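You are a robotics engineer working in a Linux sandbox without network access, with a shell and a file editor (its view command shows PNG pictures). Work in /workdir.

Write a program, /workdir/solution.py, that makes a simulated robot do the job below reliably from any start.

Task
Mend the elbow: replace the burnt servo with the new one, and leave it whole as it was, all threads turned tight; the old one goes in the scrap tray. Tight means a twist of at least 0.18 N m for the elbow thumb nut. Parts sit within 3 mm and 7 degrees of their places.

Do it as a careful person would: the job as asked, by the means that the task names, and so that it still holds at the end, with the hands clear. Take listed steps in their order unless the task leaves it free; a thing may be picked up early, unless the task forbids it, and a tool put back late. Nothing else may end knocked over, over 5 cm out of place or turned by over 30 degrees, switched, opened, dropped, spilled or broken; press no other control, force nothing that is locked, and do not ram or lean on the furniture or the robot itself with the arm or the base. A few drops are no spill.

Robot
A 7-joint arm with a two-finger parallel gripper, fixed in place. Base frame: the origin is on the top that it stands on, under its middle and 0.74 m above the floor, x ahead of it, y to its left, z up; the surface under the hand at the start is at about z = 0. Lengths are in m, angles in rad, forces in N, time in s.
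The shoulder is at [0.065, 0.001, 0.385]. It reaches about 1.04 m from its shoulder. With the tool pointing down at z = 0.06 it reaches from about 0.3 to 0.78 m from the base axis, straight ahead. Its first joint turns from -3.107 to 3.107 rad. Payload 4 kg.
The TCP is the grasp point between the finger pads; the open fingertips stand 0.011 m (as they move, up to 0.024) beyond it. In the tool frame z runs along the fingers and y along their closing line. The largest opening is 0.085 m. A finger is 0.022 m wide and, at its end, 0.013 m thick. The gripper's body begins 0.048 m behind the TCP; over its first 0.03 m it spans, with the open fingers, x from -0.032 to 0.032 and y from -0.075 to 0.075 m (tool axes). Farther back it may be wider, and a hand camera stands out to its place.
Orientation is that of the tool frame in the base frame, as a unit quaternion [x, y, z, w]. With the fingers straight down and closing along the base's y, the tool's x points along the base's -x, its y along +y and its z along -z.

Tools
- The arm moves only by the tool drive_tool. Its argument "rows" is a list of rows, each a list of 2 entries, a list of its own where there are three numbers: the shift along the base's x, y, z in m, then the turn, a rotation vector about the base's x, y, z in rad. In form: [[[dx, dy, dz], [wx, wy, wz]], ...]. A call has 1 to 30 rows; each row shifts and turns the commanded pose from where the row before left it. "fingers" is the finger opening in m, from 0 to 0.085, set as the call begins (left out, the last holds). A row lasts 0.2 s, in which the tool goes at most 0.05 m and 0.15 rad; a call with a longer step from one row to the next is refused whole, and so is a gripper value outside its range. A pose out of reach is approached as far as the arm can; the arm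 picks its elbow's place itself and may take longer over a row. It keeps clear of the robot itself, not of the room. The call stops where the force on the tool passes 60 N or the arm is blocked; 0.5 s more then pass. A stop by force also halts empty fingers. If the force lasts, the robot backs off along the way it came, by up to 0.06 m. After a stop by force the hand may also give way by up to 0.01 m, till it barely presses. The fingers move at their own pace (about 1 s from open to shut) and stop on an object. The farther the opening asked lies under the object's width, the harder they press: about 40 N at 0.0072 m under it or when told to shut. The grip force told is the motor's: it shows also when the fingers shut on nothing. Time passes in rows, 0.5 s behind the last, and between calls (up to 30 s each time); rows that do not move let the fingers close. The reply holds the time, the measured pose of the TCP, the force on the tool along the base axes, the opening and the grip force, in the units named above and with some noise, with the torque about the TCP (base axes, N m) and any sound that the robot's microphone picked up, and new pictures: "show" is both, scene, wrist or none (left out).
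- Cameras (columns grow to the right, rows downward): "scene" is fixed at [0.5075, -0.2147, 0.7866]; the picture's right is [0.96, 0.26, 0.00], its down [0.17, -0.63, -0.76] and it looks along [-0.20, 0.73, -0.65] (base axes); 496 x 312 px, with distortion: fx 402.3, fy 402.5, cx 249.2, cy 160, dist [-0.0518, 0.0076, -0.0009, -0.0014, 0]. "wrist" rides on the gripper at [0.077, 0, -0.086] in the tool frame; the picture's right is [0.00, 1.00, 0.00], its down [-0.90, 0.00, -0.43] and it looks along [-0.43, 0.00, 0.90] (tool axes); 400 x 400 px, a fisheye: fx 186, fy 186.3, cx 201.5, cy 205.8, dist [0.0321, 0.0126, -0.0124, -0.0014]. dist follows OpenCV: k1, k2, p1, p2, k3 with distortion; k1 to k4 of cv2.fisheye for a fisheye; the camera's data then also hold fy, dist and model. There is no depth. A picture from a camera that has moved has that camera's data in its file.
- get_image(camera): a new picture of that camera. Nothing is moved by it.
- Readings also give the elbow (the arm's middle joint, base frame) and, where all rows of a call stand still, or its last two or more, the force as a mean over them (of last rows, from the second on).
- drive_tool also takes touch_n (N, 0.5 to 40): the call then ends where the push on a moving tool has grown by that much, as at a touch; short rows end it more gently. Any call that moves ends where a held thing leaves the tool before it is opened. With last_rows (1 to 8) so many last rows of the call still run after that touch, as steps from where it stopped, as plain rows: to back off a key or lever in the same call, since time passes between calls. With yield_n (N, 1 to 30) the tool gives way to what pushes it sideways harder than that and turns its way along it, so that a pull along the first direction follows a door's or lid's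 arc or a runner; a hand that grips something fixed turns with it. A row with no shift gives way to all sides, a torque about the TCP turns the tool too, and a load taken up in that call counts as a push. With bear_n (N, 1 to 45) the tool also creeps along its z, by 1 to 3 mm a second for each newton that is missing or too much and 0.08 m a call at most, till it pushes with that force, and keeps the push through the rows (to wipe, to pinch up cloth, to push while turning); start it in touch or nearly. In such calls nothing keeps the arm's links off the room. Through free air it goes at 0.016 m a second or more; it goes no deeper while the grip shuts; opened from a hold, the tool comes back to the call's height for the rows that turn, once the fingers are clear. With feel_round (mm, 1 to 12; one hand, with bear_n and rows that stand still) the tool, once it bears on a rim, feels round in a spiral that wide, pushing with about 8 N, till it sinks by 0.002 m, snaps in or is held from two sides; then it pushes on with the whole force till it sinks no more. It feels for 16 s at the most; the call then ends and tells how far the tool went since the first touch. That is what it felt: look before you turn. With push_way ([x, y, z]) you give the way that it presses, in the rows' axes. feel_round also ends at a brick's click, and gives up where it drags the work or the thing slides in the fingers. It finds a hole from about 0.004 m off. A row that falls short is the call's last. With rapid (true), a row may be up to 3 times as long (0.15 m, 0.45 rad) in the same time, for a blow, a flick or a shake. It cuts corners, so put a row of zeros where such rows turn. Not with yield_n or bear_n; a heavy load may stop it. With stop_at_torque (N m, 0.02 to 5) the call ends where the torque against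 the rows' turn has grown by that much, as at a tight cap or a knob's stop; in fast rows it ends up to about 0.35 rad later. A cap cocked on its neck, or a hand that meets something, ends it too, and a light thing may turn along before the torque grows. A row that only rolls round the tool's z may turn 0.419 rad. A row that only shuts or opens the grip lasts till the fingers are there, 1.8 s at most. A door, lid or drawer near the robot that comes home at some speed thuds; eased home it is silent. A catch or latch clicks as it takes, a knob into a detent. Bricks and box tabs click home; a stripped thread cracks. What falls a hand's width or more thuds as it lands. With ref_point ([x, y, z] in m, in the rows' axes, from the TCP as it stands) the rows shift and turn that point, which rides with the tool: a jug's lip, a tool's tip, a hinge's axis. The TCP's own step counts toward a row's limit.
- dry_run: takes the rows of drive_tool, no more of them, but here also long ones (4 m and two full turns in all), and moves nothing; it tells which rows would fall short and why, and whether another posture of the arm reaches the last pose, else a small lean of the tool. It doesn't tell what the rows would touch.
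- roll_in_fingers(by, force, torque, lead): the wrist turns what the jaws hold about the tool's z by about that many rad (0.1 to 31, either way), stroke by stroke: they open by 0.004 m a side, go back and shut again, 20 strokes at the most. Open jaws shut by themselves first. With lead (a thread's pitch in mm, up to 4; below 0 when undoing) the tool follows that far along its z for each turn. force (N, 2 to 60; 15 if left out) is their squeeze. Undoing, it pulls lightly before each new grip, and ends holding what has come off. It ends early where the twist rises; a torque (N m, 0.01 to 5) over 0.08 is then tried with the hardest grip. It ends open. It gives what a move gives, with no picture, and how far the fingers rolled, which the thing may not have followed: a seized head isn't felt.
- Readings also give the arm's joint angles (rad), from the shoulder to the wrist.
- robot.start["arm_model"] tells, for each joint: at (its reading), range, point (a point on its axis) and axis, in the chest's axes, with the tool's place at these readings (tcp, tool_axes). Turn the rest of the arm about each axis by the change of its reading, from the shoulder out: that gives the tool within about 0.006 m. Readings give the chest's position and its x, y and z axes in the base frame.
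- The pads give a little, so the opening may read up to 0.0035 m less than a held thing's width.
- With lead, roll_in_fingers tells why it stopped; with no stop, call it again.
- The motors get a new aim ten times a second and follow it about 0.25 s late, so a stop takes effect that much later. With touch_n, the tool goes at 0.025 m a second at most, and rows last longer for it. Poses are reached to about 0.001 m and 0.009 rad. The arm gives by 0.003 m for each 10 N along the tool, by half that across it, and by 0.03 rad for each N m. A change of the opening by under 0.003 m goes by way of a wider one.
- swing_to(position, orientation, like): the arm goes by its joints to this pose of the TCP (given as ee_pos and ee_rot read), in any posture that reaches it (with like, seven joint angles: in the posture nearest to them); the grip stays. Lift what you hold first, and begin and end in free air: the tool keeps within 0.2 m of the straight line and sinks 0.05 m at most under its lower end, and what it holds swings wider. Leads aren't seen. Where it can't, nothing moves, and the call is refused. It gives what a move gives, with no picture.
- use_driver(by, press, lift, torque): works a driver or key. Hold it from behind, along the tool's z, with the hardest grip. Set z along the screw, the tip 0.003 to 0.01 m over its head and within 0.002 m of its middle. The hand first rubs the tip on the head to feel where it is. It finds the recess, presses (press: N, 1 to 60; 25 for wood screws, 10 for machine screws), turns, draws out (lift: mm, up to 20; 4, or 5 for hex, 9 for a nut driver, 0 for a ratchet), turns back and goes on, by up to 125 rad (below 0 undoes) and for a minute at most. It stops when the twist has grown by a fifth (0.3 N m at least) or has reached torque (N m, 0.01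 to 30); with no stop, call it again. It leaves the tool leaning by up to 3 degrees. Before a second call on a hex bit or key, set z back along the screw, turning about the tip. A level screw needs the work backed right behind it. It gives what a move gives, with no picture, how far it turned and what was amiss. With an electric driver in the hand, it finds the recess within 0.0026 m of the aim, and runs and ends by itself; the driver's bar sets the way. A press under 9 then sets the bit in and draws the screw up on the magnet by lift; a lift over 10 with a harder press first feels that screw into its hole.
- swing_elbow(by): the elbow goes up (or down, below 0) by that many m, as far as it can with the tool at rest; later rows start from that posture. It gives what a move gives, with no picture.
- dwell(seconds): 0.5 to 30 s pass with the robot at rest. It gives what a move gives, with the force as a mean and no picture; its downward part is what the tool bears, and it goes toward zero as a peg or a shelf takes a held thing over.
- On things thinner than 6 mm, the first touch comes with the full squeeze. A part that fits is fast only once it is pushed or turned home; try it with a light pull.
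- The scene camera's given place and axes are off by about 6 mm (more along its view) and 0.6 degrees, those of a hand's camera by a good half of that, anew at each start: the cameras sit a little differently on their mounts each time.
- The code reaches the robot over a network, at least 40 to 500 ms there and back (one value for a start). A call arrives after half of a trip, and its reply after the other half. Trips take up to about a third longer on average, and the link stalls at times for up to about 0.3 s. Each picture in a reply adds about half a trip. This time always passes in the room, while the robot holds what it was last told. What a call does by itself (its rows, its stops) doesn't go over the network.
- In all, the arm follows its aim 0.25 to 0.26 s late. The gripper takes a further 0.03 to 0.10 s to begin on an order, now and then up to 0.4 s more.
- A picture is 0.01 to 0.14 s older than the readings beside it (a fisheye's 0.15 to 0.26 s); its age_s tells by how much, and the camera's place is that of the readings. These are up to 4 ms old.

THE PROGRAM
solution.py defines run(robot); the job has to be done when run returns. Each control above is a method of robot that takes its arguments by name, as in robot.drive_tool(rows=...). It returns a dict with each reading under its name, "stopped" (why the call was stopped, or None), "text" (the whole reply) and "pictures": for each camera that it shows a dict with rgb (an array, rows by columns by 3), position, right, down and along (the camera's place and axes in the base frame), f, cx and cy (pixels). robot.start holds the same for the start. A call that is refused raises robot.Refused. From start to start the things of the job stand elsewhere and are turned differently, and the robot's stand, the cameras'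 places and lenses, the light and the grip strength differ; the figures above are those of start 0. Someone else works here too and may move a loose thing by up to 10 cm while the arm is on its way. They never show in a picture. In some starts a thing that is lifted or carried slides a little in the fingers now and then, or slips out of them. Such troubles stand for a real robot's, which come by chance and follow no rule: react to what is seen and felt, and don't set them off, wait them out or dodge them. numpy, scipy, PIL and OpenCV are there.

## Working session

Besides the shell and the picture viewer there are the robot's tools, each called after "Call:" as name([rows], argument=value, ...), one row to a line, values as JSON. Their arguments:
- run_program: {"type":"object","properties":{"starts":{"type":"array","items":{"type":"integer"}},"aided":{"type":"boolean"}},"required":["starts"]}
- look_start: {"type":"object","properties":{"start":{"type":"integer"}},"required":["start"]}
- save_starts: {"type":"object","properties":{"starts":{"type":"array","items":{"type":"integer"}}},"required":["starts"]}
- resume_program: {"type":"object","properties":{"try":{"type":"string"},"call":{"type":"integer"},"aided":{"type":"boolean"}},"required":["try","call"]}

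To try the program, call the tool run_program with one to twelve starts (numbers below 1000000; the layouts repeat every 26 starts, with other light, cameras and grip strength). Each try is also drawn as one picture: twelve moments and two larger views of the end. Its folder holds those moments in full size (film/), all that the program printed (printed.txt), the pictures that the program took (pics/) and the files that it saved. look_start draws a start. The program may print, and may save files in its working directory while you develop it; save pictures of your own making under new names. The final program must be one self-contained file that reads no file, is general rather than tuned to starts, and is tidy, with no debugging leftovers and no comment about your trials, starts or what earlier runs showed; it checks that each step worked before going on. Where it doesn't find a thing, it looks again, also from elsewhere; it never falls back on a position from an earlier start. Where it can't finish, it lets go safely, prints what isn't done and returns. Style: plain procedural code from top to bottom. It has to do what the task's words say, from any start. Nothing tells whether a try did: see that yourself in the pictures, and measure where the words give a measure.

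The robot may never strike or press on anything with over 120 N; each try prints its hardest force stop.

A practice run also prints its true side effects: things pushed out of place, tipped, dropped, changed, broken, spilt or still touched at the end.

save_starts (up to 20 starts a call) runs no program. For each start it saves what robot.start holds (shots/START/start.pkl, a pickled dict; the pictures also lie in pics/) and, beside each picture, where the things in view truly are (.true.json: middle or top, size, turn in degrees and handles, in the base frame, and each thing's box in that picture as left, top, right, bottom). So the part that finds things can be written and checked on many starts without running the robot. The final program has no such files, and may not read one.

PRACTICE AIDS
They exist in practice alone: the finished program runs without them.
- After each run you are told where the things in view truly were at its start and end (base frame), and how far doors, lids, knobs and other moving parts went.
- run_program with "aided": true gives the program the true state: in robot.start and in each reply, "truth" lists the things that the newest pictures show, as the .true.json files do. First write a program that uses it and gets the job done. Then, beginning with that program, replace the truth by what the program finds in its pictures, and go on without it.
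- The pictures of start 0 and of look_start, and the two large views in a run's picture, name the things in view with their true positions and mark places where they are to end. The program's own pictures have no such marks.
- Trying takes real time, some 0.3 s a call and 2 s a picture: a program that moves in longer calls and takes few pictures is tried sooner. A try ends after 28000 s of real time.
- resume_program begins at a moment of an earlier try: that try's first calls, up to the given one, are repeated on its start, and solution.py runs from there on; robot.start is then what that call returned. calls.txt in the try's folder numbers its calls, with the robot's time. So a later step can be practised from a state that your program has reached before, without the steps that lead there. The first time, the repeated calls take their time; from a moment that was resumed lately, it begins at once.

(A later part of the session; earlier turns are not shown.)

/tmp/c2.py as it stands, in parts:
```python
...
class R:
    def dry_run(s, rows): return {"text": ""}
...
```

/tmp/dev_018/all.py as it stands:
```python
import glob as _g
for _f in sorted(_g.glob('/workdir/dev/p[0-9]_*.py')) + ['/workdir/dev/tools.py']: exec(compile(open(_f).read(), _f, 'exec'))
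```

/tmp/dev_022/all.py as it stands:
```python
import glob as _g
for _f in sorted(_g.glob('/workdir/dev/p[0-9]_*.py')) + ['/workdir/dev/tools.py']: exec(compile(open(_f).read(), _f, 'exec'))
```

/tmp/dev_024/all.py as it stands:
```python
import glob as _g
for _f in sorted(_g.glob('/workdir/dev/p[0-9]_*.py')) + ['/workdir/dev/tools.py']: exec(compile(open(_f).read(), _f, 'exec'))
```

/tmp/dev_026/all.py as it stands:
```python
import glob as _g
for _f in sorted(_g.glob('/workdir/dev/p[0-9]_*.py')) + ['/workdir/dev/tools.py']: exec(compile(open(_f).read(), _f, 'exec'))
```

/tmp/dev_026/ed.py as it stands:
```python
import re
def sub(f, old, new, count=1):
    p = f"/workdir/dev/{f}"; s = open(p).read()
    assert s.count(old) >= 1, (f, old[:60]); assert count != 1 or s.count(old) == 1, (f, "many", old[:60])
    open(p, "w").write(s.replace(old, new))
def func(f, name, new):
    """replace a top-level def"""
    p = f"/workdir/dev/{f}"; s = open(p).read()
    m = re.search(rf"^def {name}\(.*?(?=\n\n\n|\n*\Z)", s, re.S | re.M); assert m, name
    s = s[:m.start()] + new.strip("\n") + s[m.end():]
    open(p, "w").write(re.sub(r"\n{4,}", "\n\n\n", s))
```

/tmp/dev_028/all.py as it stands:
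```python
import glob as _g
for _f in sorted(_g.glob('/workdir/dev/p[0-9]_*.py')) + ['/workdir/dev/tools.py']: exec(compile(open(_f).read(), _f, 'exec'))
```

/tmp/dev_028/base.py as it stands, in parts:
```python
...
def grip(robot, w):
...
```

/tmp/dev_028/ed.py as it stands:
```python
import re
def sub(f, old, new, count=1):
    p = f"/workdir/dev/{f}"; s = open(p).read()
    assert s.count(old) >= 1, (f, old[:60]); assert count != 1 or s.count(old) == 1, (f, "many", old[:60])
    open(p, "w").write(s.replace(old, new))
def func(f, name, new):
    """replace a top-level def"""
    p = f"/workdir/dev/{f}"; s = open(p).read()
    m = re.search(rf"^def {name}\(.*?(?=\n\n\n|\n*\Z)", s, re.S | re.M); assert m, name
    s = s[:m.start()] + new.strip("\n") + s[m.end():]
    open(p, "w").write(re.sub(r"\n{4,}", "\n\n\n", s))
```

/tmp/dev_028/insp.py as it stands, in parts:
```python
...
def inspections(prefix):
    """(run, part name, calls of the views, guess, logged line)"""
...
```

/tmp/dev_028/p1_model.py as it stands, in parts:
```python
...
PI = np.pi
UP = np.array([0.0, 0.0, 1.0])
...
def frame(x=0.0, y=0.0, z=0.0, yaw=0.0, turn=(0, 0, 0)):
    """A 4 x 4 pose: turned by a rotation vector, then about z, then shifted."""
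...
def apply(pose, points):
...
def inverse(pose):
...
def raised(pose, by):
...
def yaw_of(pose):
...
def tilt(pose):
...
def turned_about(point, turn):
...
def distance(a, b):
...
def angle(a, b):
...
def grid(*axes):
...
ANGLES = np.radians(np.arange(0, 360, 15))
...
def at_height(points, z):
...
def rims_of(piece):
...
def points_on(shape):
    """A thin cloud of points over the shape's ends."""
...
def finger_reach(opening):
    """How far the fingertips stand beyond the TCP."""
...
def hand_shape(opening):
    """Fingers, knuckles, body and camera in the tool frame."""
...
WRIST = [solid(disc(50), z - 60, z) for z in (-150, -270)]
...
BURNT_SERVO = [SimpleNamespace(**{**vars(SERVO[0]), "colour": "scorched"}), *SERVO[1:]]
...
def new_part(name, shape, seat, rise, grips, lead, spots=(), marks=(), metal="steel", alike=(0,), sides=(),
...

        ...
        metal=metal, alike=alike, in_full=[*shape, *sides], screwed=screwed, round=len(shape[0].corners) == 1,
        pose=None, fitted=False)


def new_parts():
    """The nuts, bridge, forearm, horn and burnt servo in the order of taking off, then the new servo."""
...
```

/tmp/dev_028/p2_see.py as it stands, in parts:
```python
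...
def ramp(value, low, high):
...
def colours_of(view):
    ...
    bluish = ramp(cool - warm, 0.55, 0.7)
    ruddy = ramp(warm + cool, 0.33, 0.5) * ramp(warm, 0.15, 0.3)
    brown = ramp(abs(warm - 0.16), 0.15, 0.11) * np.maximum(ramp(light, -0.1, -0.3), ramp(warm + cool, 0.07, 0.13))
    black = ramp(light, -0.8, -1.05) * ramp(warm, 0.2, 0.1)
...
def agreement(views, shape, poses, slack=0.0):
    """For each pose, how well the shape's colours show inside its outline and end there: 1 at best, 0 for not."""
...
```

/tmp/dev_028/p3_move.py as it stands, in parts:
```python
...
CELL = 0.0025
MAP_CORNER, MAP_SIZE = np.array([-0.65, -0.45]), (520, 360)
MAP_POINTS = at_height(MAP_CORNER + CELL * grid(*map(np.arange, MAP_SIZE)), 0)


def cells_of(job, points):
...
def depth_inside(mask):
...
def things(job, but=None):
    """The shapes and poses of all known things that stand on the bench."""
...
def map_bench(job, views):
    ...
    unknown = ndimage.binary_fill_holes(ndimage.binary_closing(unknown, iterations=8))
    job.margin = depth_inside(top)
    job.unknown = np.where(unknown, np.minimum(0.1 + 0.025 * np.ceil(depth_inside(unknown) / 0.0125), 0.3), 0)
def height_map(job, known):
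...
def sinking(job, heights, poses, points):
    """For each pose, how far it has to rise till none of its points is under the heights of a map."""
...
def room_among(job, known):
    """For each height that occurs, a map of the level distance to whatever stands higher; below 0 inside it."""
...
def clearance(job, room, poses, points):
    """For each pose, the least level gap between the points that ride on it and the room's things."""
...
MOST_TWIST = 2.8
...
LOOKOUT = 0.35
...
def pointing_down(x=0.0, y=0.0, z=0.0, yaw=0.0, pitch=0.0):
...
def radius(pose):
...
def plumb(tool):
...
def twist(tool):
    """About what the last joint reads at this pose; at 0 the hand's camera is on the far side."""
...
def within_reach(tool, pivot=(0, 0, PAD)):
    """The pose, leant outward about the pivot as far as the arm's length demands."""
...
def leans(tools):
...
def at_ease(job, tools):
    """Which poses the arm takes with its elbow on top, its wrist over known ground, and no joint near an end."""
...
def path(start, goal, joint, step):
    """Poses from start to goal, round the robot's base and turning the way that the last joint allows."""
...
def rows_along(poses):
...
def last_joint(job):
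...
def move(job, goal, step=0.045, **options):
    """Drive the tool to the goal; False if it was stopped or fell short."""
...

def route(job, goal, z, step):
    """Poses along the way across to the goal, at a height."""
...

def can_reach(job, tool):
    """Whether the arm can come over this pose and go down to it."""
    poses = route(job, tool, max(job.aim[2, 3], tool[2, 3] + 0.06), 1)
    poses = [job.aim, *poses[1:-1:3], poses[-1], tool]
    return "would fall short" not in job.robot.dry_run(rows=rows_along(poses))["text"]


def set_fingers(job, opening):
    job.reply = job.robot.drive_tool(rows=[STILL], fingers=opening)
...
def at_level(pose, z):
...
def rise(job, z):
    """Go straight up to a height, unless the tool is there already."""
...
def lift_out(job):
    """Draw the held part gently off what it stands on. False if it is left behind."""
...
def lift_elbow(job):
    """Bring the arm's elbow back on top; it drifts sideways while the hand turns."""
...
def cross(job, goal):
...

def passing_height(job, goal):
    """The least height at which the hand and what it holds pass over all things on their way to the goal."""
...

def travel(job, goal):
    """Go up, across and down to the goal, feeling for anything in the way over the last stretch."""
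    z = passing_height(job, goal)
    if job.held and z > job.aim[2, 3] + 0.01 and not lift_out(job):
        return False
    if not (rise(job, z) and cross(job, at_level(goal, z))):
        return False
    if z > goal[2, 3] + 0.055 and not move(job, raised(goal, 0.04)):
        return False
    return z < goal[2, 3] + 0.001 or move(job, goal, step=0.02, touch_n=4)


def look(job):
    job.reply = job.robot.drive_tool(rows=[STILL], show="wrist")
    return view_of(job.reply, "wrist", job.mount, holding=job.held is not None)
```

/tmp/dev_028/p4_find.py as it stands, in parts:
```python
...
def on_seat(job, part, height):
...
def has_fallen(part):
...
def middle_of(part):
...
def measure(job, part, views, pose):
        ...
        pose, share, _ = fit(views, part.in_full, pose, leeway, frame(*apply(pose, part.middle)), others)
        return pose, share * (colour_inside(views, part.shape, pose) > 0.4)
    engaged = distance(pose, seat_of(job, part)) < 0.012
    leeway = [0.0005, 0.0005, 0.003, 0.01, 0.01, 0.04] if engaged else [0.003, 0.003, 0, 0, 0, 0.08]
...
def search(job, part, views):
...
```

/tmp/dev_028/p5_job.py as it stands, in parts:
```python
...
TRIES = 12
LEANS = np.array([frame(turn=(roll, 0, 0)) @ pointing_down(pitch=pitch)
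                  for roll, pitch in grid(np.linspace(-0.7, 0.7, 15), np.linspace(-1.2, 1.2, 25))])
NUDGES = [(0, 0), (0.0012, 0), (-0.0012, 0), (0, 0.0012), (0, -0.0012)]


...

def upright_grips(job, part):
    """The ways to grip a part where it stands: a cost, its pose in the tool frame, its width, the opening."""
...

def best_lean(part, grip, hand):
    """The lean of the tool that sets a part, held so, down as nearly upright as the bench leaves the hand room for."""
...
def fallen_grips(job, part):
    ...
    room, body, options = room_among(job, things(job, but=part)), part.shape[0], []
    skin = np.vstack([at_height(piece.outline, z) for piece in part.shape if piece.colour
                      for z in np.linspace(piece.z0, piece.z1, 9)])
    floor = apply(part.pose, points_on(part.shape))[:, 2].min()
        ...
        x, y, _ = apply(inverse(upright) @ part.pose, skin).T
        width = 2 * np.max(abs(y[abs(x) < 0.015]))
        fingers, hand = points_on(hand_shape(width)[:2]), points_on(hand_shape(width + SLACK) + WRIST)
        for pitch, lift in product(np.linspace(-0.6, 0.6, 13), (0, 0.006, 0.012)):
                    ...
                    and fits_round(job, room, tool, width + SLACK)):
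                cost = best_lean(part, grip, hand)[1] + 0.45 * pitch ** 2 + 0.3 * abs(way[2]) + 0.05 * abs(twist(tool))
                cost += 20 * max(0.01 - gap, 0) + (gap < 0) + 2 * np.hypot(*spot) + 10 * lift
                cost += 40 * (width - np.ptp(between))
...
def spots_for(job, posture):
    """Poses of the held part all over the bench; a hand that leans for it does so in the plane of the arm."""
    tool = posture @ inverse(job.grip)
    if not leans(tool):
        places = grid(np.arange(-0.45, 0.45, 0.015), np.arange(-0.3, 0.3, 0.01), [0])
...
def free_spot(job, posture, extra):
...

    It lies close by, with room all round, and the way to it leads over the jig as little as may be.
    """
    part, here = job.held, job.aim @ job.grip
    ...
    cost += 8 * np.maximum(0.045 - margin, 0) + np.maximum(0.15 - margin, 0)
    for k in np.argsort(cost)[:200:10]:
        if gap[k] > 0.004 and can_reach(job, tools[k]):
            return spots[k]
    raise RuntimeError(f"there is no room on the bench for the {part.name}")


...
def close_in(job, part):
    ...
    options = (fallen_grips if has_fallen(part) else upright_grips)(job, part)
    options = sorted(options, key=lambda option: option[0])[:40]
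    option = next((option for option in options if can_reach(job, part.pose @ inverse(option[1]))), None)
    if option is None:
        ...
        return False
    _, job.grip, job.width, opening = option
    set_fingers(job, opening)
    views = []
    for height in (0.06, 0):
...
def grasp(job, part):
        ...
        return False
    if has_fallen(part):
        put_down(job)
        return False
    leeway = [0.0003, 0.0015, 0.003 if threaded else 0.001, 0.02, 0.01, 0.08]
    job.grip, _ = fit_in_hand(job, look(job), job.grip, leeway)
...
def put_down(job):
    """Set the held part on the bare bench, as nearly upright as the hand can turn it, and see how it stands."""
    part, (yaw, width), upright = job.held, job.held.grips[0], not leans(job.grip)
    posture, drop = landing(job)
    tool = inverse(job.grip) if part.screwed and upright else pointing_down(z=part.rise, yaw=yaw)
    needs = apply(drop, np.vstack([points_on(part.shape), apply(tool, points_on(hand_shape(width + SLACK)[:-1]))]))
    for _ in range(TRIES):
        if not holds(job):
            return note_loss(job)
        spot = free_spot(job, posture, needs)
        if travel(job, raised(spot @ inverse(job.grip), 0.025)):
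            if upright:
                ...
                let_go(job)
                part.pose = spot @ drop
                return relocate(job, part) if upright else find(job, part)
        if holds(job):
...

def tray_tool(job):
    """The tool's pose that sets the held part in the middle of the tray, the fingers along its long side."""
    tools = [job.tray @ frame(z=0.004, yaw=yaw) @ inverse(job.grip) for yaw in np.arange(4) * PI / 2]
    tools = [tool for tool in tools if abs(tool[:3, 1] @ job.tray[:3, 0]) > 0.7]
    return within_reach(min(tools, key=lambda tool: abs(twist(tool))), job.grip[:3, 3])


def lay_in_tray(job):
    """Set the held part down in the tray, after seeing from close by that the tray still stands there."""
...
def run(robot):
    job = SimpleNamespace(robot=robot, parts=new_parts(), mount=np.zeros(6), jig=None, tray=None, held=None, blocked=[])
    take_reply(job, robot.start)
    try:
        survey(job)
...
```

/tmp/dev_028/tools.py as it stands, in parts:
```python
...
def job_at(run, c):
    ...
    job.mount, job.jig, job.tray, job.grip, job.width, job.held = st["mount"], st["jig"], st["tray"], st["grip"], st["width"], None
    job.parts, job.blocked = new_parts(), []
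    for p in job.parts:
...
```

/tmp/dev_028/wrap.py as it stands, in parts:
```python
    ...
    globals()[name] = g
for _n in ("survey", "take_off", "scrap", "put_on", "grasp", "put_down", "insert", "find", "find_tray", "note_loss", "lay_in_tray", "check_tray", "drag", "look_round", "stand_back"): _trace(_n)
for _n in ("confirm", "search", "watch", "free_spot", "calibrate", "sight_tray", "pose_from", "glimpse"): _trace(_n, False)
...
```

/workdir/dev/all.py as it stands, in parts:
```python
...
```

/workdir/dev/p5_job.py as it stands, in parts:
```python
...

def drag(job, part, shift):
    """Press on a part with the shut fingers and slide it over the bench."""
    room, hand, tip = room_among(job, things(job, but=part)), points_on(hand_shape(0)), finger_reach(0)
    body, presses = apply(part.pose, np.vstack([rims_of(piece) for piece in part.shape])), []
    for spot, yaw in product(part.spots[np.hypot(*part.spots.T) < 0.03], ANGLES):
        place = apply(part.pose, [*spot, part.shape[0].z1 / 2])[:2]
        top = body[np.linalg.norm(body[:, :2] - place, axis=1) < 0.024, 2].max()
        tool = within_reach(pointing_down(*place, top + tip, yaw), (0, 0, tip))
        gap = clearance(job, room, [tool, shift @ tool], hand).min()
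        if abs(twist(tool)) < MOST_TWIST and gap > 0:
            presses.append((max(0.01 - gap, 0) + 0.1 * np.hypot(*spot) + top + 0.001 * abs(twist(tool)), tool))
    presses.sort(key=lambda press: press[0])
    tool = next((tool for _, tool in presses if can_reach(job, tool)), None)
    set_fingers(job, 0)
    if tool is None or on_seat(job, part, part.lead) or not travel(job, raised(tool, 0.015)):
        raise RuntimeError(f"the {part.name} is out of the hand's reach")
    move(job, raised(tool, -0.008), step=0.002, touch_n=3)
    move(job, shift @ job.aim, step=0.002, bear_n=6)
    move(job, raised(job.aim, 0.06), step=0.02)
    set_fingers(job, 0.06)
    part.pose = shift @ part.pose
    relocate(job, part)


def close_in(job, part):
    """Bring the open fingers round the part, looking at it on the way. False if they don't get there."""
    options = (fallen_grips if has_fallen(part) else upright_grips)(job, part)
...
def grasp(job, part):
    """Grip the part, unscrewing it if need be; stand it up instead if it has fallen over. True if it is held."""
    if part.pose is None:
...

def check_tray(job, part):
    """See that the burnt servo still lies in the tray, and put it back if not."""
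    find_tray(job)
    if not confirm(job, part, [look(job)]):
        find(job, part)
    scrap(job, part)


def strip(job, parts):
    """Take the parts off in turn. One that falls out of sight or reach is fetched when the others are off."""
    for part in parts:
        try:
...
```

View /workdir/pics/t.png

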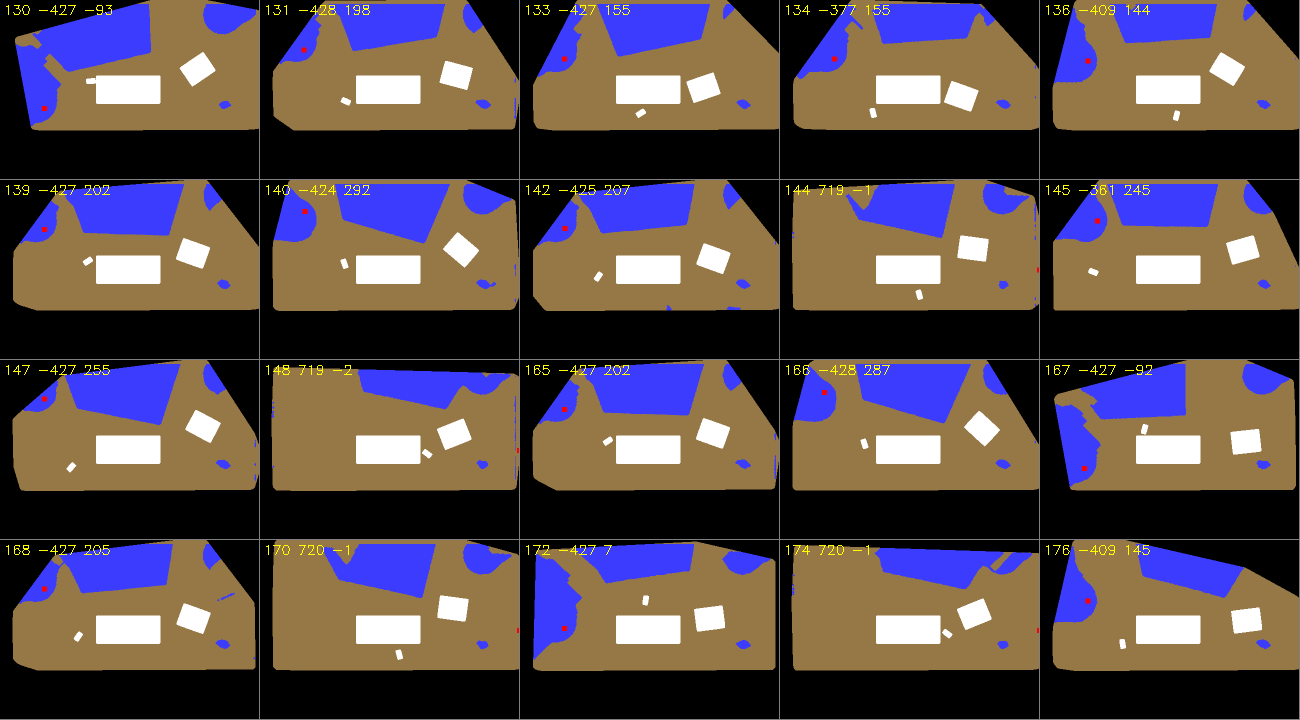

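```bash
cd /workdir && cat > /tmp/v4.py <<'EOF'
exec(open('dev/all.py').read())
ims = []
for d in sorted(glob.glob("runs/02[3568]_*")):
    run = d[5:]; last = None; n = 0
    for l in open(d + "/log.txt"):
        s = l.strip()
        if s.startswith("#") and "'show'" in s: last = int(s.split()[0][1:])
        if s.startswith("< confirm"):
            name = s[10:].split(" True")[0].split(" False")[0]
            if not os.path.exists(f"{d}/c{last:03d}.pkl"): continue
            st = load(f"{d}/c{last:03d}.pkl")["_state"]
            if st["poses"][name] is None or tilt(st["poses"][name]) < 0.1 or n > 7: continue
            n += 1
            job, r, v = job_at(run, last); part = next(p for p in job.parts if p.name == name)
            leeway = [0.003, 0.003, 0.001, 0.03, 0.03, 0.08]
            pose, share, _ = fit([v], part.in_full, part.pose, leeway, frame(*middle_of(part)), things(job, but=part))
            ci, ag = colour_inside([v], part.shape, pose), agreement([v], part.shape, pose[None], -0.001)[0]
            t = min([t for t in r["truth"] if name.split()[-1] in t["name"] and "centre" in t], key=lambda t: np.linalg.norm(t["centre"] - middle_of(part)), default=None)
            if share < 0.5 or ci < 0.5 or ag < 0.4:
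                print(run, last, name, "False" in s, "tilt %.0f share %.2f ci %.2f ag %.2f" % (np.degrees(tilt(pose)), share, ci, ag), t and np.round(np.linalg.norm(t["centre"] - middle_of(part)) * 1000))
                ims.append(overlay(v, [(part.in_full, pose)], middle_of(part), 45, 220))
sheet(ims[:24], 6)
EOF
OMP_NUM_THREADS=1 python3 /tmp/v4.py
```

```text
023_start130 147 burnt servo False tilt 9 share 0.39 ci 0.99 ag 0.55 2.0
023_start140 146 burnt servo True tilt 11 share 0.41 ci 0.92 ag 0.61 3.0
023_start147 145 burnt servo True tilt 13 share 0.44 ci 0.75 ag 0.45 2.0
025_start156 53 front nut True tilt 36 share 0.08 ci 0.00 ag -0.01 98.0
025_start156 126 back nut True tilt 20 share 0.28 ci 0.20 ag 0.16 193.0
025_start156 130 back nut True tilt 21 share 0.52 ci 0.36 ag 0.26 193.0
025_start156 165 back nut True tilt 20 share 0.63 ci 0.26 ag 0.26 193.0
025_start156 181 back nut True tilt 22 share 0.38 ci 0.99 ag 0.60 193.0
025_start156 185 back nut True tilt 22 share 0.50 ci 0.39 ag 0.42 193.0
025_start156 198 back nut True tilt 157 share 0.64 ci 0.27 ag 0.21 193.0
025_start158 37 front nut True tilt 17 share 0.25 ci 0.20 ag -0.17 127.0
025_start158 96 bridge True tilt 26 share 0.21 ci 0.28 ag 0.03 95.0
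025_start159 36 front nut True tilt 7 share 0.40 ci 0.04 ag -0.21 70.0
025_start161 37 front nut True tilt 15 share 0.13 ci 0.51 ag 0.05 108.0
025_start161 71 back nut True tilt 10 share 0.09 ci 0.00 ag 0.00 123.0
025_start161 92 back nut True tilt 179 share 0.16 ci 0.37 ag 0.11 11.0
025_start161 111 bridge True tilt 22 share 0.24 ci 0.30 ag 0.06 106.0
025_start162 128 bridge True tilt 10 share 0.15 ci 0.28 ag -0.12 98.0
025_start164 210 bridge True tilt 15 share 0.16 ci 0.14 ag -0.09 109.0
026_start107 167 burnt servo True tilt 98 share 0.22 ci 0.67 ag 0.15 23.0
026_start129 244 new servo False tilt 90 share 0.73 ci 1.00 ag 0.40 5.0
026_start129 255 new servo False tilt 90 share 0.72 ci 1.00 ag 0.39 5.0
026_start129 255 new servo False tilt 90 share 0.72 ci 1.00 ag 0.39 5.0
026_start130 142 burnt servo True tilt 10 share 0.30 ci 0.72 ag 0.37 4.0
026_start140 140 burnt servo True tilt 12 share 0.41 ci 0.93 ag 0.57 4.0
028_start167 169 horn True tilt 89 share 0.96 ci 0.39 ag 0.45 2.0
028_start167 189 horn True tilt 89 share 0.69 ci 0.16 ag 0.35 3.0
028_start168 212 horn True tilt 33 share 0.06 ci 0.15 ag 0.04 57.0
028_start172 171 forearm True tilt 61 share 0.42 ci 1.00 ag 0.39 7.0
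028_start176 175 burnt servo True tilt 10 share 0.41 ci 0.99 ag 0.59 2.0
028_start176 211 new servo False tilt 90 share 0.68 ci 0.93 ag 0.37 4.0
028_start176 211 new servo False tilt 90 share 0.68 ci 0.93 ag 0.37 4.0
```

View /workdir/pics/t.png

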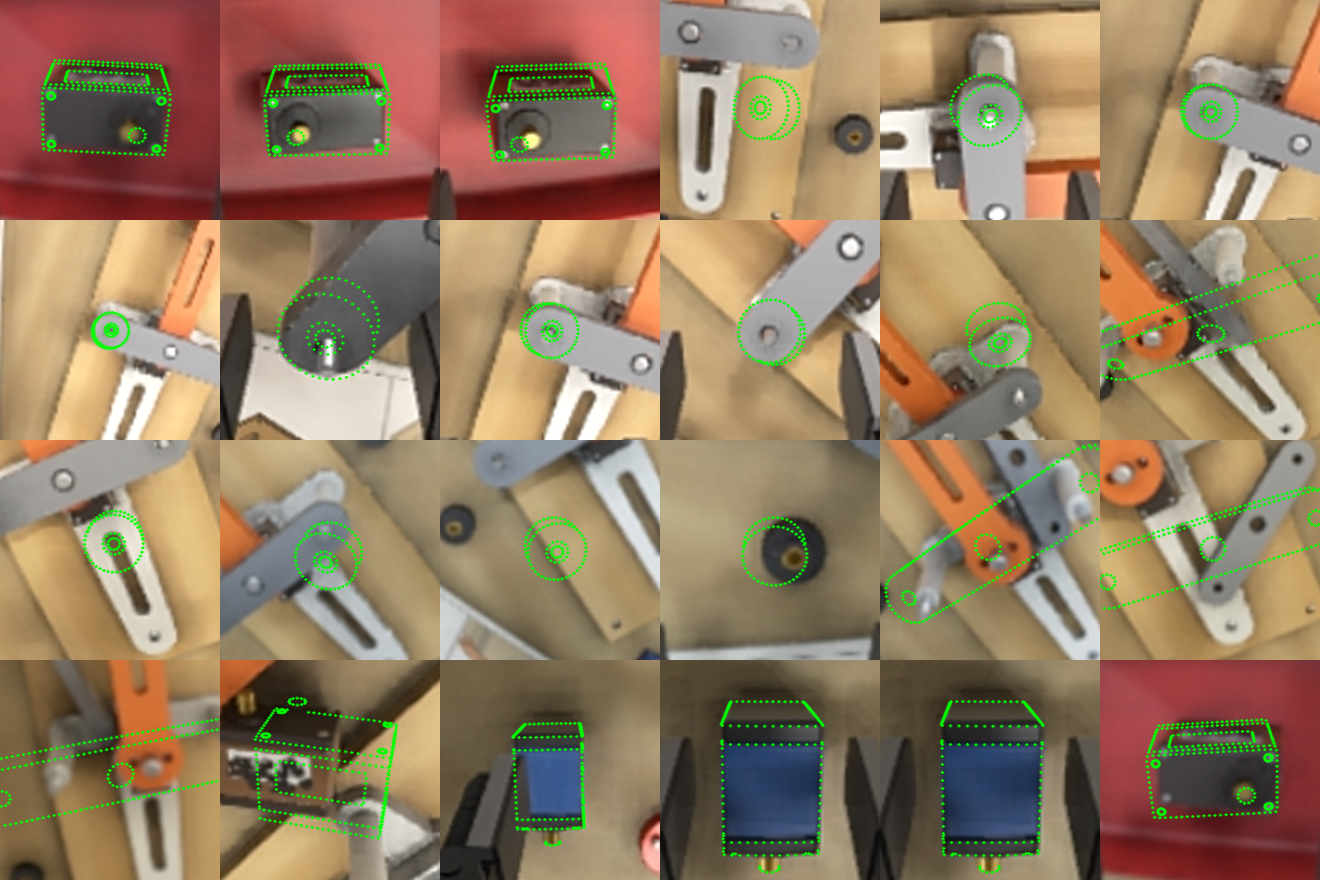

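```bash
cd /workdir && cat > /tmp/e1.py <<'EOF'
exec(open('/workdir/dev/ed.py').read())
# --- colours
sub("p2_see.py", '''    ruddy = ramp(warm + cool, 0.33, 0.5) * ramp(warm, 0.15, 0.3)
''', '''    pink = ramp(warm, 0, 0.07) * ramp(cool, 0.14, 0.21) * ramp(light, -0.15, 0)
    ruddy = np.maximum(ramp(warm + cool, 0.33, 0.5) * ramp(warm, 0.15, 0.3), pink)
''')
sub("p4_find.py", '''        return pose, share * (colour_inside(views, part.shape, pose) > 0.4)
    engaged''', '''        return pose, share * (agreement(views, part.shape, pose[None], -0.001)[0] > 0.28)
    engaged''')
# --- the wall
sub("p3_move.py", '''MAP_POINTS = at_height(MAP_CORNER + CELL * grid(*map(np.arange, MAP_SIZE)), 0)
''', '''MAP_POINTS = at_height(MAP_CORNER + CELL * grid(*map(np.arange, MAP_SIZE)), 0)
OFF_THE_WALL = MAP_POINTS[:, 1].reshape(MAP_SIZE) < 0.3
''')
sub("p3_move.py", "job.margin = depth_inside(top)", "job.margin = depth_inside(top & OFF_THE_WALL)")
# --- travel in legs
func("p3_move.py", "stops", '''
def route(job, goal):
    """The corners of the lowest way to over the goal that passes over all things. The hand leans only on the spot."""
    points = points_on(hand_shape(job.reply["gripper_width"]) + WRIST)
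    if job.held:
        points = np.vstack([points, apply(job.grip, points_on(job.held.shape))])
    heights = cv2.dilate(height_map(job, things(job)), cv2.getStructuringElement(cv2.MORPH_ELLIPSE, (11, 11)))
    stops, corners = [job.aim, *[plumb(pose) for pose in (job.aim, goal) if leans(pose)], goal], []
    for start, end in zip(stops, stops[1:]):
        z = max(min(start[2, 3], LOOKOUT), end[2, 3])
        for _ in range(2):
            way = path(*[within_reach(at_level(pose, z)) for pose in (start, end)], last_joint(job), 0.015)
            z += max(sinking(job, heights, np.array(way), points).max() + 0.018, 0)
        corners += [at_level(pose, max(min(z, LOOKOUT), end[2, 3])) for pose in (start, end)]
    return corners
''')
s = open("/workdir/dev/p3_move.py").read()
a = s.index('def route(job, goal, z, step):'); b = s.index('def can_reach')
open("/workdir/dev/p3_move.py", "w").write(s[:a] + s[b:])
func("p3_move.py", "can_reach", '''
def can_reach(job, tool):
    """Whether the arm can come over this pose and go down to it."""
    poses = [job.aim]
    for corner in route(job, raised(tool, 0.06)):
        poses += path(poses[-1], within_reach(corner), last_joint(job), 1)[:0:-4][::-1]
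    return "would fall short" not in job.robot.dry_run(rows=rows_along([*poses, tool]))["text"]
''')
func("p3_move.py", "cross", "")
func("p3_move.py", "passing_height", "")
func("p3_move.py", "travel", '''
def travel(job, goal):
    """Go up, across and down to the goal, feeling for anything in the way over the last stretch."""
    first, *corners = route(job, goal)
    if job.held and first[2, 3] > job.aim[2, 3] + 0.01 and not lift_out(job):
        return False
    if not rise(job, first[2, 3]):
        return False
    for corner in corners:
        if not move(job, corner):
            return False
        if corner is not corners[-1] or not job.held:
            lift_elbow(job)
    over = corners[-1][2, 3] - goal[2, 3]
    if over > 0.055 and not move(job, raised(goal, 0.04)):
        return False
    return over < 0.001 or move(job, goal, step=0.02, touch_n=4)
''')
# --- leans
sub("p5_job.py", '''LEANS = np.array([frame(turn=(roll, 0, 0)) @ pointing_down(pitch=pitch)
                  for roll, pitch in grid(np.linspace(-0.7, 0.7, 15), np.linspace(-1.2, 1.2, 25))])
''', '''LEANS = np.array([frame(turn=(roll, 0, 0)) @ pointing_down(pitch=pitch)
                  for roll, pitch in grid(np.linspace(-0.7, 0.7, 15), np.linspace(-1.2, 1.2, 25))])
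EASY_LEAN = 0.65
''')
func("p5_job.py", "best_lean", '''
def best_lean(part, grip, hand, most=PI):
    """The lean of the tool, and its cost, that sets a part, held so, on the bench so that it best drops upright."""
    ups, lean = LEANS[:, 2, :3].T, PI - tilt(LEANS)
    drop = np.min(apply(grip, points_on(part.shape)) @ ups, 0) - np.min(hand @ ups, 0)
    left = tilt(LEANS @ grip)
    cost = np.maximum(left, 0.2 + 0.5 * left) + 0.45 * lean ** 2 + 30 * np.maximum(drop, 0) + 9 * (drop > 0.01)
    cost += 99 * (lean > most)
    return LEANS[np.argmin(cost)], cost.min()
''')
sub("p5_job.py", '''    skin = np.vstack([at_height(piece.outline, z) for piece in part.shape if piece.colour
''', '''    skin = np.vstack([at_height(piece.outline, z) for piece in part.shape if piece.z1 > piece.z0
''')
sub("p5_job.py", '''                cost = best_lean(part, grip, hand)[1] + 0.45 * pitch ** 2 + 0.3 * abs(way[2]) + 0.05 * abs(twist(tool))
''', '''                cost = 0 if part.shape is BURNT_SERVO else best_lean(part, grip, hand)[1]
                cost += 0.45 * pitch ** 2 + 0.3 * abs(way[2]) + 0.05 * abs(twist(tool))
''')
sub("p5_job.py", '''a hand that leans for it does so in the plane of the arm."""
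    tool = posture @ inverse(job.grip)
    if not leans(tool):''', '''a hand that leans far for it does so in the plane of the arm."""
    tool = posture @ inverse(job.grip)
    if PI - tilt(tool) < EASY_LEAN:''')
sub("p5_job.py", '''    It lies close by, with room all round, and the way to it leads over the jig as little as may be.
''', '''    It lies close by, with room all round, and the way to it leads over the jig as little as may be; or it is None.
''')
sub("p5_job.py", '''    for k in np.argsort(cost)[:200:10]:
        if gap[k] > 0.004 and can_reach(job, tools[k]):
            return spots[k]
    raise RuntimeError(f"there is no room on the bench for the {part.name}")
''', '''    return next((spots[k] for k in np.argsort(cost)[:200:10] if gap[k] > 0.004 and can_reach(job, tools[k])), None)
''')
func("p5_job.py", "landing", '''
def landing(job, most):
    """The posture in which the held part can be set down, the hand leaning so far at most, and its drop to upright."""
    if not leans(job.grip):
        return np.eye(4), np.eye(4)
    body, hand = points_on(job.held.shape), points_on(hand_shape(job.width + SLACK) + WRIST)
    posture = best_lean(job.held, job.grip, hand, most)[0] @ job.grip
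    posture[:3, 3] -= apply(posture, job.held.middle)
    posture[2, 3] -= apply(posture, np.vstack([body, apply(inverse(job.grip), hand)]))[:, 2].min()
    foot, axis = min(apply(posture, body), key=lambda point: point[2]), np.cross(posture[:3, 2], UP)
    drop = turned_about(foot, axis / max(np.linalg.norm(axis), 1e-6) * tilt(posture))
    return posture, inverse(posture) @ drop @ posture


def place_for(job):
    """Where to set the held part down so that it can be gripped again, and its pose once it has dropped upright."""
    part, (yaw, width) = job.held, job.held.grips[0]
    tool = inverse(job.grip) if part.screwed and not leans(job.grip) else pointing_down(z=part.rise, yaw=yaw)
    needs = np.vstack([points_on(part.shape), apply(tool, points_on(hand_shape(width + SLACK)[:-1]))])
    for most in (PI, EASY_LEAN, 0.33):
        posture, drop = landing(job, most)
        spot = free_spot(job, posture, apply(drop, needs))
        if spot is not None:
            return spot, spot @ drop
    raise RuntimeError(f"there is no room on the bench for the {part.name}")
''')
sub("p5_job.py", '''    part, (yaw, width), upright = job.held, job.held.grips[0], not leans(job.grip)
    posture, drop = landing(job)
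    tool = inverse(job.grip) if part.screwed and upright else pointing_down(z=part.rise, yaw=yaw)
    needs = apply(drop, np.vstack([points_on(part.shape), apply(tool, points_on(hand_shape(width + SLACK)[:-1]))]))
''', '''    part, upright = job.held, not leans(job.grip)
''')
sub("p5_job.py", "        spot = free_spot(job, posture, needs)\n", "        spot, rest = place_for(job)\n")
sub("p5_job.py", "part.pose = spot @ drop\n", "part.pose = rest\n")
# --- tries
sub("p5_job.py", '''    options = sorted(options, key=lambda option: option[0])[:40]
''', '''    options = sorted(options, key=lambda option: option[0] + 0.5 * tries_at(job, part.pose @ inverse(option[1])))[:40]
''')
sub("p5_job.py", '''    _, job.grip, job.width, opening = option
''', '''    _, job.grip, job.width, opening = option
    job.tried.append(part.pose @ inverse(job.grip))
''')
sub("p5_job.py", '''def upright_grips(job, part):''', '''def tries_at(job, tool):
    return sum(distance(tool, old) < 0.015 and angle(tool, old) < 0.4 for old in job.tried)


def upright_grips(job, part):''')
sub("p5_job.py", '''    job = SimpleNamespace(robot=robot, parts=new_parts(), mount=np.zeros(6), jig=None, tray=None, held=None, blocked=[])
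''', '''    job = SimpleNamespace(robot=robot, parts=new_parts(), mount=np.zeros(6), jig=None, tray=None, held=None,
                          tried=[], blocked=[])
''')
# --- the burnt servo goes to the tray as it lies
sub("p5_job.py", '''    if has_fallen(part):
        put_down(job)
        return False
''', '''    if has_fallen(part):
        return part.shape is BURNT_SERVO or bool(put_down(job))
''')
func("p5_job.py", "tray_tool", '''
def tray_tool(job):
    """The tool's pose that sets the held part in the middle of the tray, the fingers along its long side."""
    tool = landing(job, 0.01)[0] @ inverse(job.grip)
    across = np.arctan2(tool[1, 1], tool[0, 1])
    tools = [job.tray @ frame(z=0.004, yaw=yaw - across) @ tool for yaw in (0, PI)]
    return within_reach(min(tools, key=lambda tool: abs(twist(tool))), job.grip[:3, 3])
''')
EOF
python3 /tmp/e1.py && sed -i 's/job.parts, job.blocked = new_parts(), \[\]/job.parts, job.blocked, job.tried = new_parts(), [], []/' dev/tools.py && grep -n "bool(put_down" -B12 -A5 dev/p5_job.py
```

```text
264-    job.grip, part.fitted = inverse(tool_pose(job.reply)) @ part.pose, False
265-    threaded = part.screwed and on_seat(job, part, part.lead)
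266-    if threaded and not unscrew(job):
267-        rise(job, job.aim[2, 3] + 0.06)
268-        return False
269-    set_fingers(job, 0)
270-    job.held = part
271-    if not holds(job):
272-        job.blocked += [] if on_seat(job, part, part.lead) else [job.aim]
273-        let_go(job)
274-        return False
275-    if has_fallen(part):
276:        return part.shape is BURNT_SERVO or bool(put_down(job))
277-    leeway = [0.0003, 0.0015, 0.003 if threaded else 0.001, 0.02, 0.01, 0.08]
278-    job.grip, _ = fit_in_hand(job, look(job), job.grip, leeway)
279-    return True
280-
281-
```

```bash
cd /workdir && cat > /tmp/e2.py <<'EOF'
exec(open('/workdir/dev/ed.py').read())
sub("p5_job.py", '''    if has_fallen(part):
        return part.shape is BURNT_SERVO or bool(put_down(job))
''', '''    if has_fallen(part) and part.shape is not BURNT_SERVO:
        put_down(job)
        return False
''')
sub("p5_job.py", '''"""Grip the part, unscrewing it if need be; stand it up instead if it has fallen over. True if it is held."""''',
    '''"""Grip the part, unscrewing it if need be; stand it up instead if it must stand and has fallen. True if held."""''')
sub("p5_job.py", '''                let_go(job)
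                views = [look(job)]
                return sight_tray''', '''                let_go(job)
                if tilt(part.pose) < 0.5:
                    part.pose = frame(*part.pose[:2, 3], job.tray[2, 3] + 0.004, yaw_of(part.pose))
                views, part.fitted = [look(job)], True
                return sight_tray''')
func("p5_job.py", "check_tray", '''
def check_tray(job, part):
    """See that the burnt servo still lies in the tray, and put it back if not. If it fell in, set it down anew."""
    find_tray(job)
    if not confirm(job, part, [look(job)]):
        find(job, part)
    for _ in range(4):
        if not part.fitted and grasp(job, part):
            lay_in_tray(job)
    scrap(job, part)
''')
func("p5_job.py", "drag", '''
def drag(job, part, shift):
    """Press on a part with the shut fingers and slide it over the bench."""
    room, hand, tip = room_among(job, things(job, but=part)), points_on(hand_shape(0) + WRIST), finger_reach(0)
    body, presses = apply(part.pose, np.vstack([rims_of(piece) for piece in part.shape])), []
    for spot, yaw, pitch in product(part.spots[np.hypot(*part.spots.T) < 0.03], ANGLES, np.linspace(-0.6, 0.6, 5)):
        place = apply(part.pose, [*spot, part.shape[0].z1 / 2])[:2]
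        top = body[np.linalg.norm(body[:, :2] - place, axis=1) < 0.024, 2].max()
        tool = within_reach(pointing_down(*place, top + 0.011 * abs(pitch), yaw, pitch) @ frame(z=-tip), (0, 0, tip))
        gap = clearance(job, room, [tool, shift @ tool], hand).min()
        if gap > -0.01 and (at_ease(job, tool[None])[0] if pitch else abs(twist(tool)) < MOST_TWIST):
            cost = 100 * (max(0.01 - gap, 0) + top) + 10 * np.hypot(*spot) + 0.1 * abs(twist(tool)) + abs(pitch)
            presses.append((cost + 0.5 * tries_at(job, tool), tool))
    presses.sort(key=lambda press: press[0])
    set_fingers(job, 0)
    tool = next((tool for _, tool in presses[:40] if can_reach(job, tool)), None)
    if tool is None or on_seat(job, part, part.lead) or not travel(job, raised(tool, 0.015)):
        raise RuntimeError(f"the {part.name} is out of the hand's reach")
    job.tried.append(tool)
    move(job, raised(tool, -0.008), step=0.002, touch_n=3)
    move(job, shift @ job.aim, step=0.002, bear_n=6, push_way=[0, 0, -1])
    move(job, raised(job.aim, 0.06), step=0.02)
    set_fingers(job, 0.06)
    part.pose = shift @ part.pose
    relocate(job, part)
''')
for f in ("p1_model.py", "p4_find.py", "p5_job.py"):
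    p = "/workdir/dev/" + f; s = open(p).read()
    s = s.replace("part.fitted", "part.placed").replace("fitted=False", "placed=False")
    open(p, "w").write(s)
EOF
python3 /tmp/e2.py && grep -n "fitted" dev/p*.py dev/wrap.py dev/tools.py
cat > /tmp/c3.py <<'EOF'
"""offline: for each found fallen part in the logs, the grip / set-down / drag that would be chosen"""
exec(open('dev/all.py').read()); exec(open('dev/insp.py').read())
class R:
    def dry_run(s, rows): assert len(rows) <= 30, len(rows); return {"text": ""}
seen = set()
for d in sorted(glob.glob(f"runs/{sys.argv[1]}*")):
    run = d[5:]; L = open(d + "/log.txt").read().split("\n"); last = None
    for i, l in enumerate(L):
        s = l.strip()
        if s.startswith("#") and "'show'" in s: last = int(s.split()[0][1:])
        if s.startswith("< pose_from") and " None" not in s[:40]:
            name = re.match(r"< pose_from (.*?) \(", s)[1]
            if int(re.search(r"tilt (\d+)", s)[1]) < 6: continue
            key = (run, name, tuple(np.round(np.array([float(x) for x in re.search(r"\((\S+) (\S+) ", s).groups()]) / 20)))
            if key in seen: continue
            seen.add(key)
            k, I = None, inspections(run)
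            _, _, cs, g, _ = next(x for x in I if x[4] == s)
            job = job_at(run, cs[-1])[0]; part = next(p for p in job.parts if p.name == name); job.robot = R(); job.margin = depth_inside((job.margin > 0) & OFF_THE_WALL)
            f = f"/tmp/pose_{run}_{last}.pkl"
            if not os.path.exists(f): pickle.dump(pose_from(job, part, [job_at(run, c)[2] for c in cs], g), open(f, "wb"))
            part.pose = load(f)
            if part.pose is None: print(run, last, name, "lost"); continue
            t0 = time.time(); o = sorted(fallen_grips(job, part), key=lambda o: o[0])
            print(run[-3:], last, name, np.round(apply(inverse(job.jig), middle_of(part)) * 1000), "tilt %.0f r %.2f" % (np.degrees(tilt(part.pose)), radius(part.pose)), len(o), "%.1fs" % (time.time() - t0), end=" ")
            if not o:
                def travel(job, tool): print("drag lean %.0f" % (180 - np.degrees(tilt(tool))), np.round(apply(inverse(job.jig), tool[:3, 3]) * 1000), end=" "); return False
                def set_fingers(*a): pass
                sh = way_out(job, part); print("by", np.round(job.jig[:3, :3].T @ sh[:3, 3] * 1000), end=" ")
                try: drag(job, part, sh)
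                except RuntimeError: print("%.1fs" % (time.time() - t0))
                continue
            _, job.grip, job.width, _ = o[0]; tool = part.pose @ inverse(job.grip); can_reach(job, tool); job.aim = tool; job.held = part; job.reply["joint angles"][6] = twist(tool)
            print("pick lean %.0f w %.0f twist %.1f" % (180 - np.degrees(tilt(tool)), job.width * 1000, twist(tool)), end=" "); t0 = time.time()
            try:
                if part.shape is BURNT_SERVO: T = tray_tool(job); s = T @ job.grip
                else: s, _ = place_for(job); T = s @ inverse(job.grip)
                print("left %.0f set lean %.0f twist %.1f r %.2f way %.2f %.1fs" % (np.degrees(tilt(s)), 180 - np.degrees(tilt(T)), twist(T), radius(T), distance(T, tool), time.time() - t0))
            except RuntimeError as e: print(e)
EOF
OMP_NUM_THREADS=1 python3 /tmp/c3.py 028
```

```text
dev/p4_find.py:322:    *fitted, new_servo = job.parts
dev/p4_find.py:323:    whole = JIG + [piece for part in fitted for piece in shifted(part.shape, *part.seat)]
dev/p4_find.py:330:    for part in fitted:
165 220 burnt servo [310. 101.  16.] tilt 90 r 0.73 30 1.3s pick lean 11 w 45 twist 0.9 left 101 set lean 4 twist 1.4 r 0.75 way 0.02 0.0s
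166 88 bridge [137. -92.  13.] tilt 9 r 0.68 92 1.3s pick lean 0 w 27 twist -0.6 left 0 set lean 9 twist 0.0 r 0.73 way 0.13 2.2s
166 135 forearm [  46. -177.   15.] tilt 38 r 0.65 78 1.3s pick lean 0 w 28 twist 0.9 left 22 set lean 18 twist 0.8 r 0.66 way 0.06 2.6s
166 165 forearm [-272. -118.   14.] tilt 143 r 0.44 98 0.8s pick lean 34 w 28 twist 1.7 left 71 set lean 62 twist -0.8 r 0.66 way 0.35 0.3s
167 142 horn [ 77. -10.  26.] tilt 81 r 0.51 0 1.0s by [-18. -30.  -0.] drag lean 0 [ 77. -10.  80.] 1.4s
168 148 horn [44. 31. 25.] tilt 144 r 0.50 55 1.2s pick lean 17 w 28 twist 0.4 left 63 set lean 63 twist 0.0 r 0.68 way 0.18 1.1s
168 179 horn [229.  71.  14.] tilt 82 r 0.66 15 0.6s pick lean 6 w 29 twist -0.0 left 31 set lean 46 twist 0.0 r 0.67 way 0.11 0.2s
170 170 horn [ 69. 160.  12.] tilt 145 r 0.67 6 0.2s pick lean 34 w 29 twist 1.5 left 99 set lean 40 twist -0.2 r 0.54 way 0.13 0.2s
172 156 forearm [122. -33.  27.] tilt 56 r 0.54 19 0.6s pick lean 11 w 24 twist 0.1 left 23 set lean 34 twist 0.2 r 0.66 way 0.11 0.7s
172 421 back nut [-109.  216.   14.] tilt 89 r 0.37 3 0.3s pick lean 0 w 15 twist -2.2 left 55 set lean 34 twist 0.3 r 0.34 way 0.07 0.5s
176 128 horn [137.  -5.  27.] tilt 87 r 0.56 69 0.6s pick lean 23 w 28 twist -0.0 left 24 set lean 40 twist 0.0 r 0.64 way 0.08 0.2s
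176 204 new servo [-61.  45.  25.] tilt 90 r 0.37 39 0.4s pick lean 17 w 45 twist -1.4 left 73 set lean 34 twist -1.7 r 0.40 way 0.19 0.9s
178 143 horn [  71. -104.   14.] tilt 83 r 0.54 210 2.2s pick lean 29 w 28 twist -1.5 left 26 set lean 29 twist -1.5 r 0.57 way 0.03 1.2s
178 584 front nut [-380.  195.   15.] tilt 120 r 0.05 0 0.2s by [17. 30. -0.] 0.4s
178 799 forearm [225.   9.  11.] tilt 174 r 0.64 74 0.6s pick lean 23 w 27 twist 0.5 left 117 set lean 36 twist -1.2 r 0.64 way 0.09 1.0s
182 78 back nut [224. 144.   6.] tilt 180 r 0.69 57 0.9s pick lean 34 w 27 twist 1.7 left 88 set lean 57 twist -0.0 r 0.66 way 0.27 0.2s
182 219 back nut [   3. -125.   14.] tilt 89 r 0.42 127 1.1s pick lean 34 w 27 twist -0.0 left 21 set lean 34 twist -0.0 r 0.60 way 0.16 0.4s
182 250 back nut [ 183. -131.    6.] tilt 179 r 0.61 75 0.4s pick lean 34 w 27 twist 1.7 left 87 set lean 57 twist 0.0 r 0.60 way 0.02 0.4s
182 284 back nut [-146. -116.   14.] tilt 92 r 0.29 75 0.7s pick lean 0 w 27 twist -0.0 left 46 set lean 46 twist 0.0 r 0.30 way 0.02 0.2s
```

```bash
cd /workdir && cat > /tmp/e3.py <<'EOF'
exec(open('/workdir/dev/ed.py').read())
sub("p5_job.py", '''        width = 2 * np.max(abs(y[abs(x) < 0.015]))
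''', '''        left, right = np.percentile(y[abs(x) < 0.015], [0, 100])
        upright, width = upright @ frame(y=(left + right) / 2), right - left
''')
EOF
python3 /tmp/e3.py; OMP_NUM_THREADS=1 python3 /tmp/c3.py 028 | cut -c1-150 | egrep "167|176|172|165"; OMP_NUM_THREADS=1 python3 /tmp/v3.py
```

```text
165 220 burnt servo [310. 101.  16.] tilt 90 r 0.73 30 0.6s pick lean 11 w 45 twist 0.9 left 101 set lean 4 twist 1.4 r 0.75 way 0.02 0.0s
166 165 forearm [-272. -118.   14.] tilt 143 r 0.44 98 0.5s pick lean 34 w 28 twist 1.7 left 71 set lean 62 twist -0.8 r 0.66 way 0.35 0.2s
167 142 horn [ 77. -10.  26.] tilt 81 r 0.51 16 0.8s pick lean 11 w 20 twist -0.4 left 47 set lean 34 twist -0.3 r 0.63 way 0.13 0.5s
172 156 forearm [122. -33.  27.] tilt 56 r 0.54 19 0.4s pick lean 11 w 24 twist 0.1 left 23 set lean 34 twist 0.2 r 0.66 way 0.11 0.7s
172 421 back nut [-109.  216.   14.] tilt 89 r 0.37 3 0.2s pick lean 0 w 15 twist -2.2 left 55 set lean 34 twist -0.3 r 0.51 way 0.18 0.5s
176 128 horn [137.  -5.  27.] tilt 87 r 0.56 69 0.7s pick lean 23 w 28 twist -0.0 left 24 set lean 40 twist 0.0 r 0.64 way 0.08 0.2s
176 204 new servo [-61.  45.  25.] tilt 90 r 0.37 41 0.3s pick lean 6 w 43 twist 0.1 left 50 set lean 41 twist -1.3 r 0.56 way 0.23 0.3s
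028_start168 1997 113 best 0.64 [ 262. -110.   29.] near 0.60 [12. 12. 48.] true [-6. 20. 48.] 94
028_start174 2199 98 best 0.68 [245. 125.  22.] near 0.63 [225. -45.  22.] true [232. -50.  18.] 132
028_start178 960 97 best 0.63 [147.   4.  18.] near 0.63 [147.   4.  18.] true [159.  -1.  57.] 34
```

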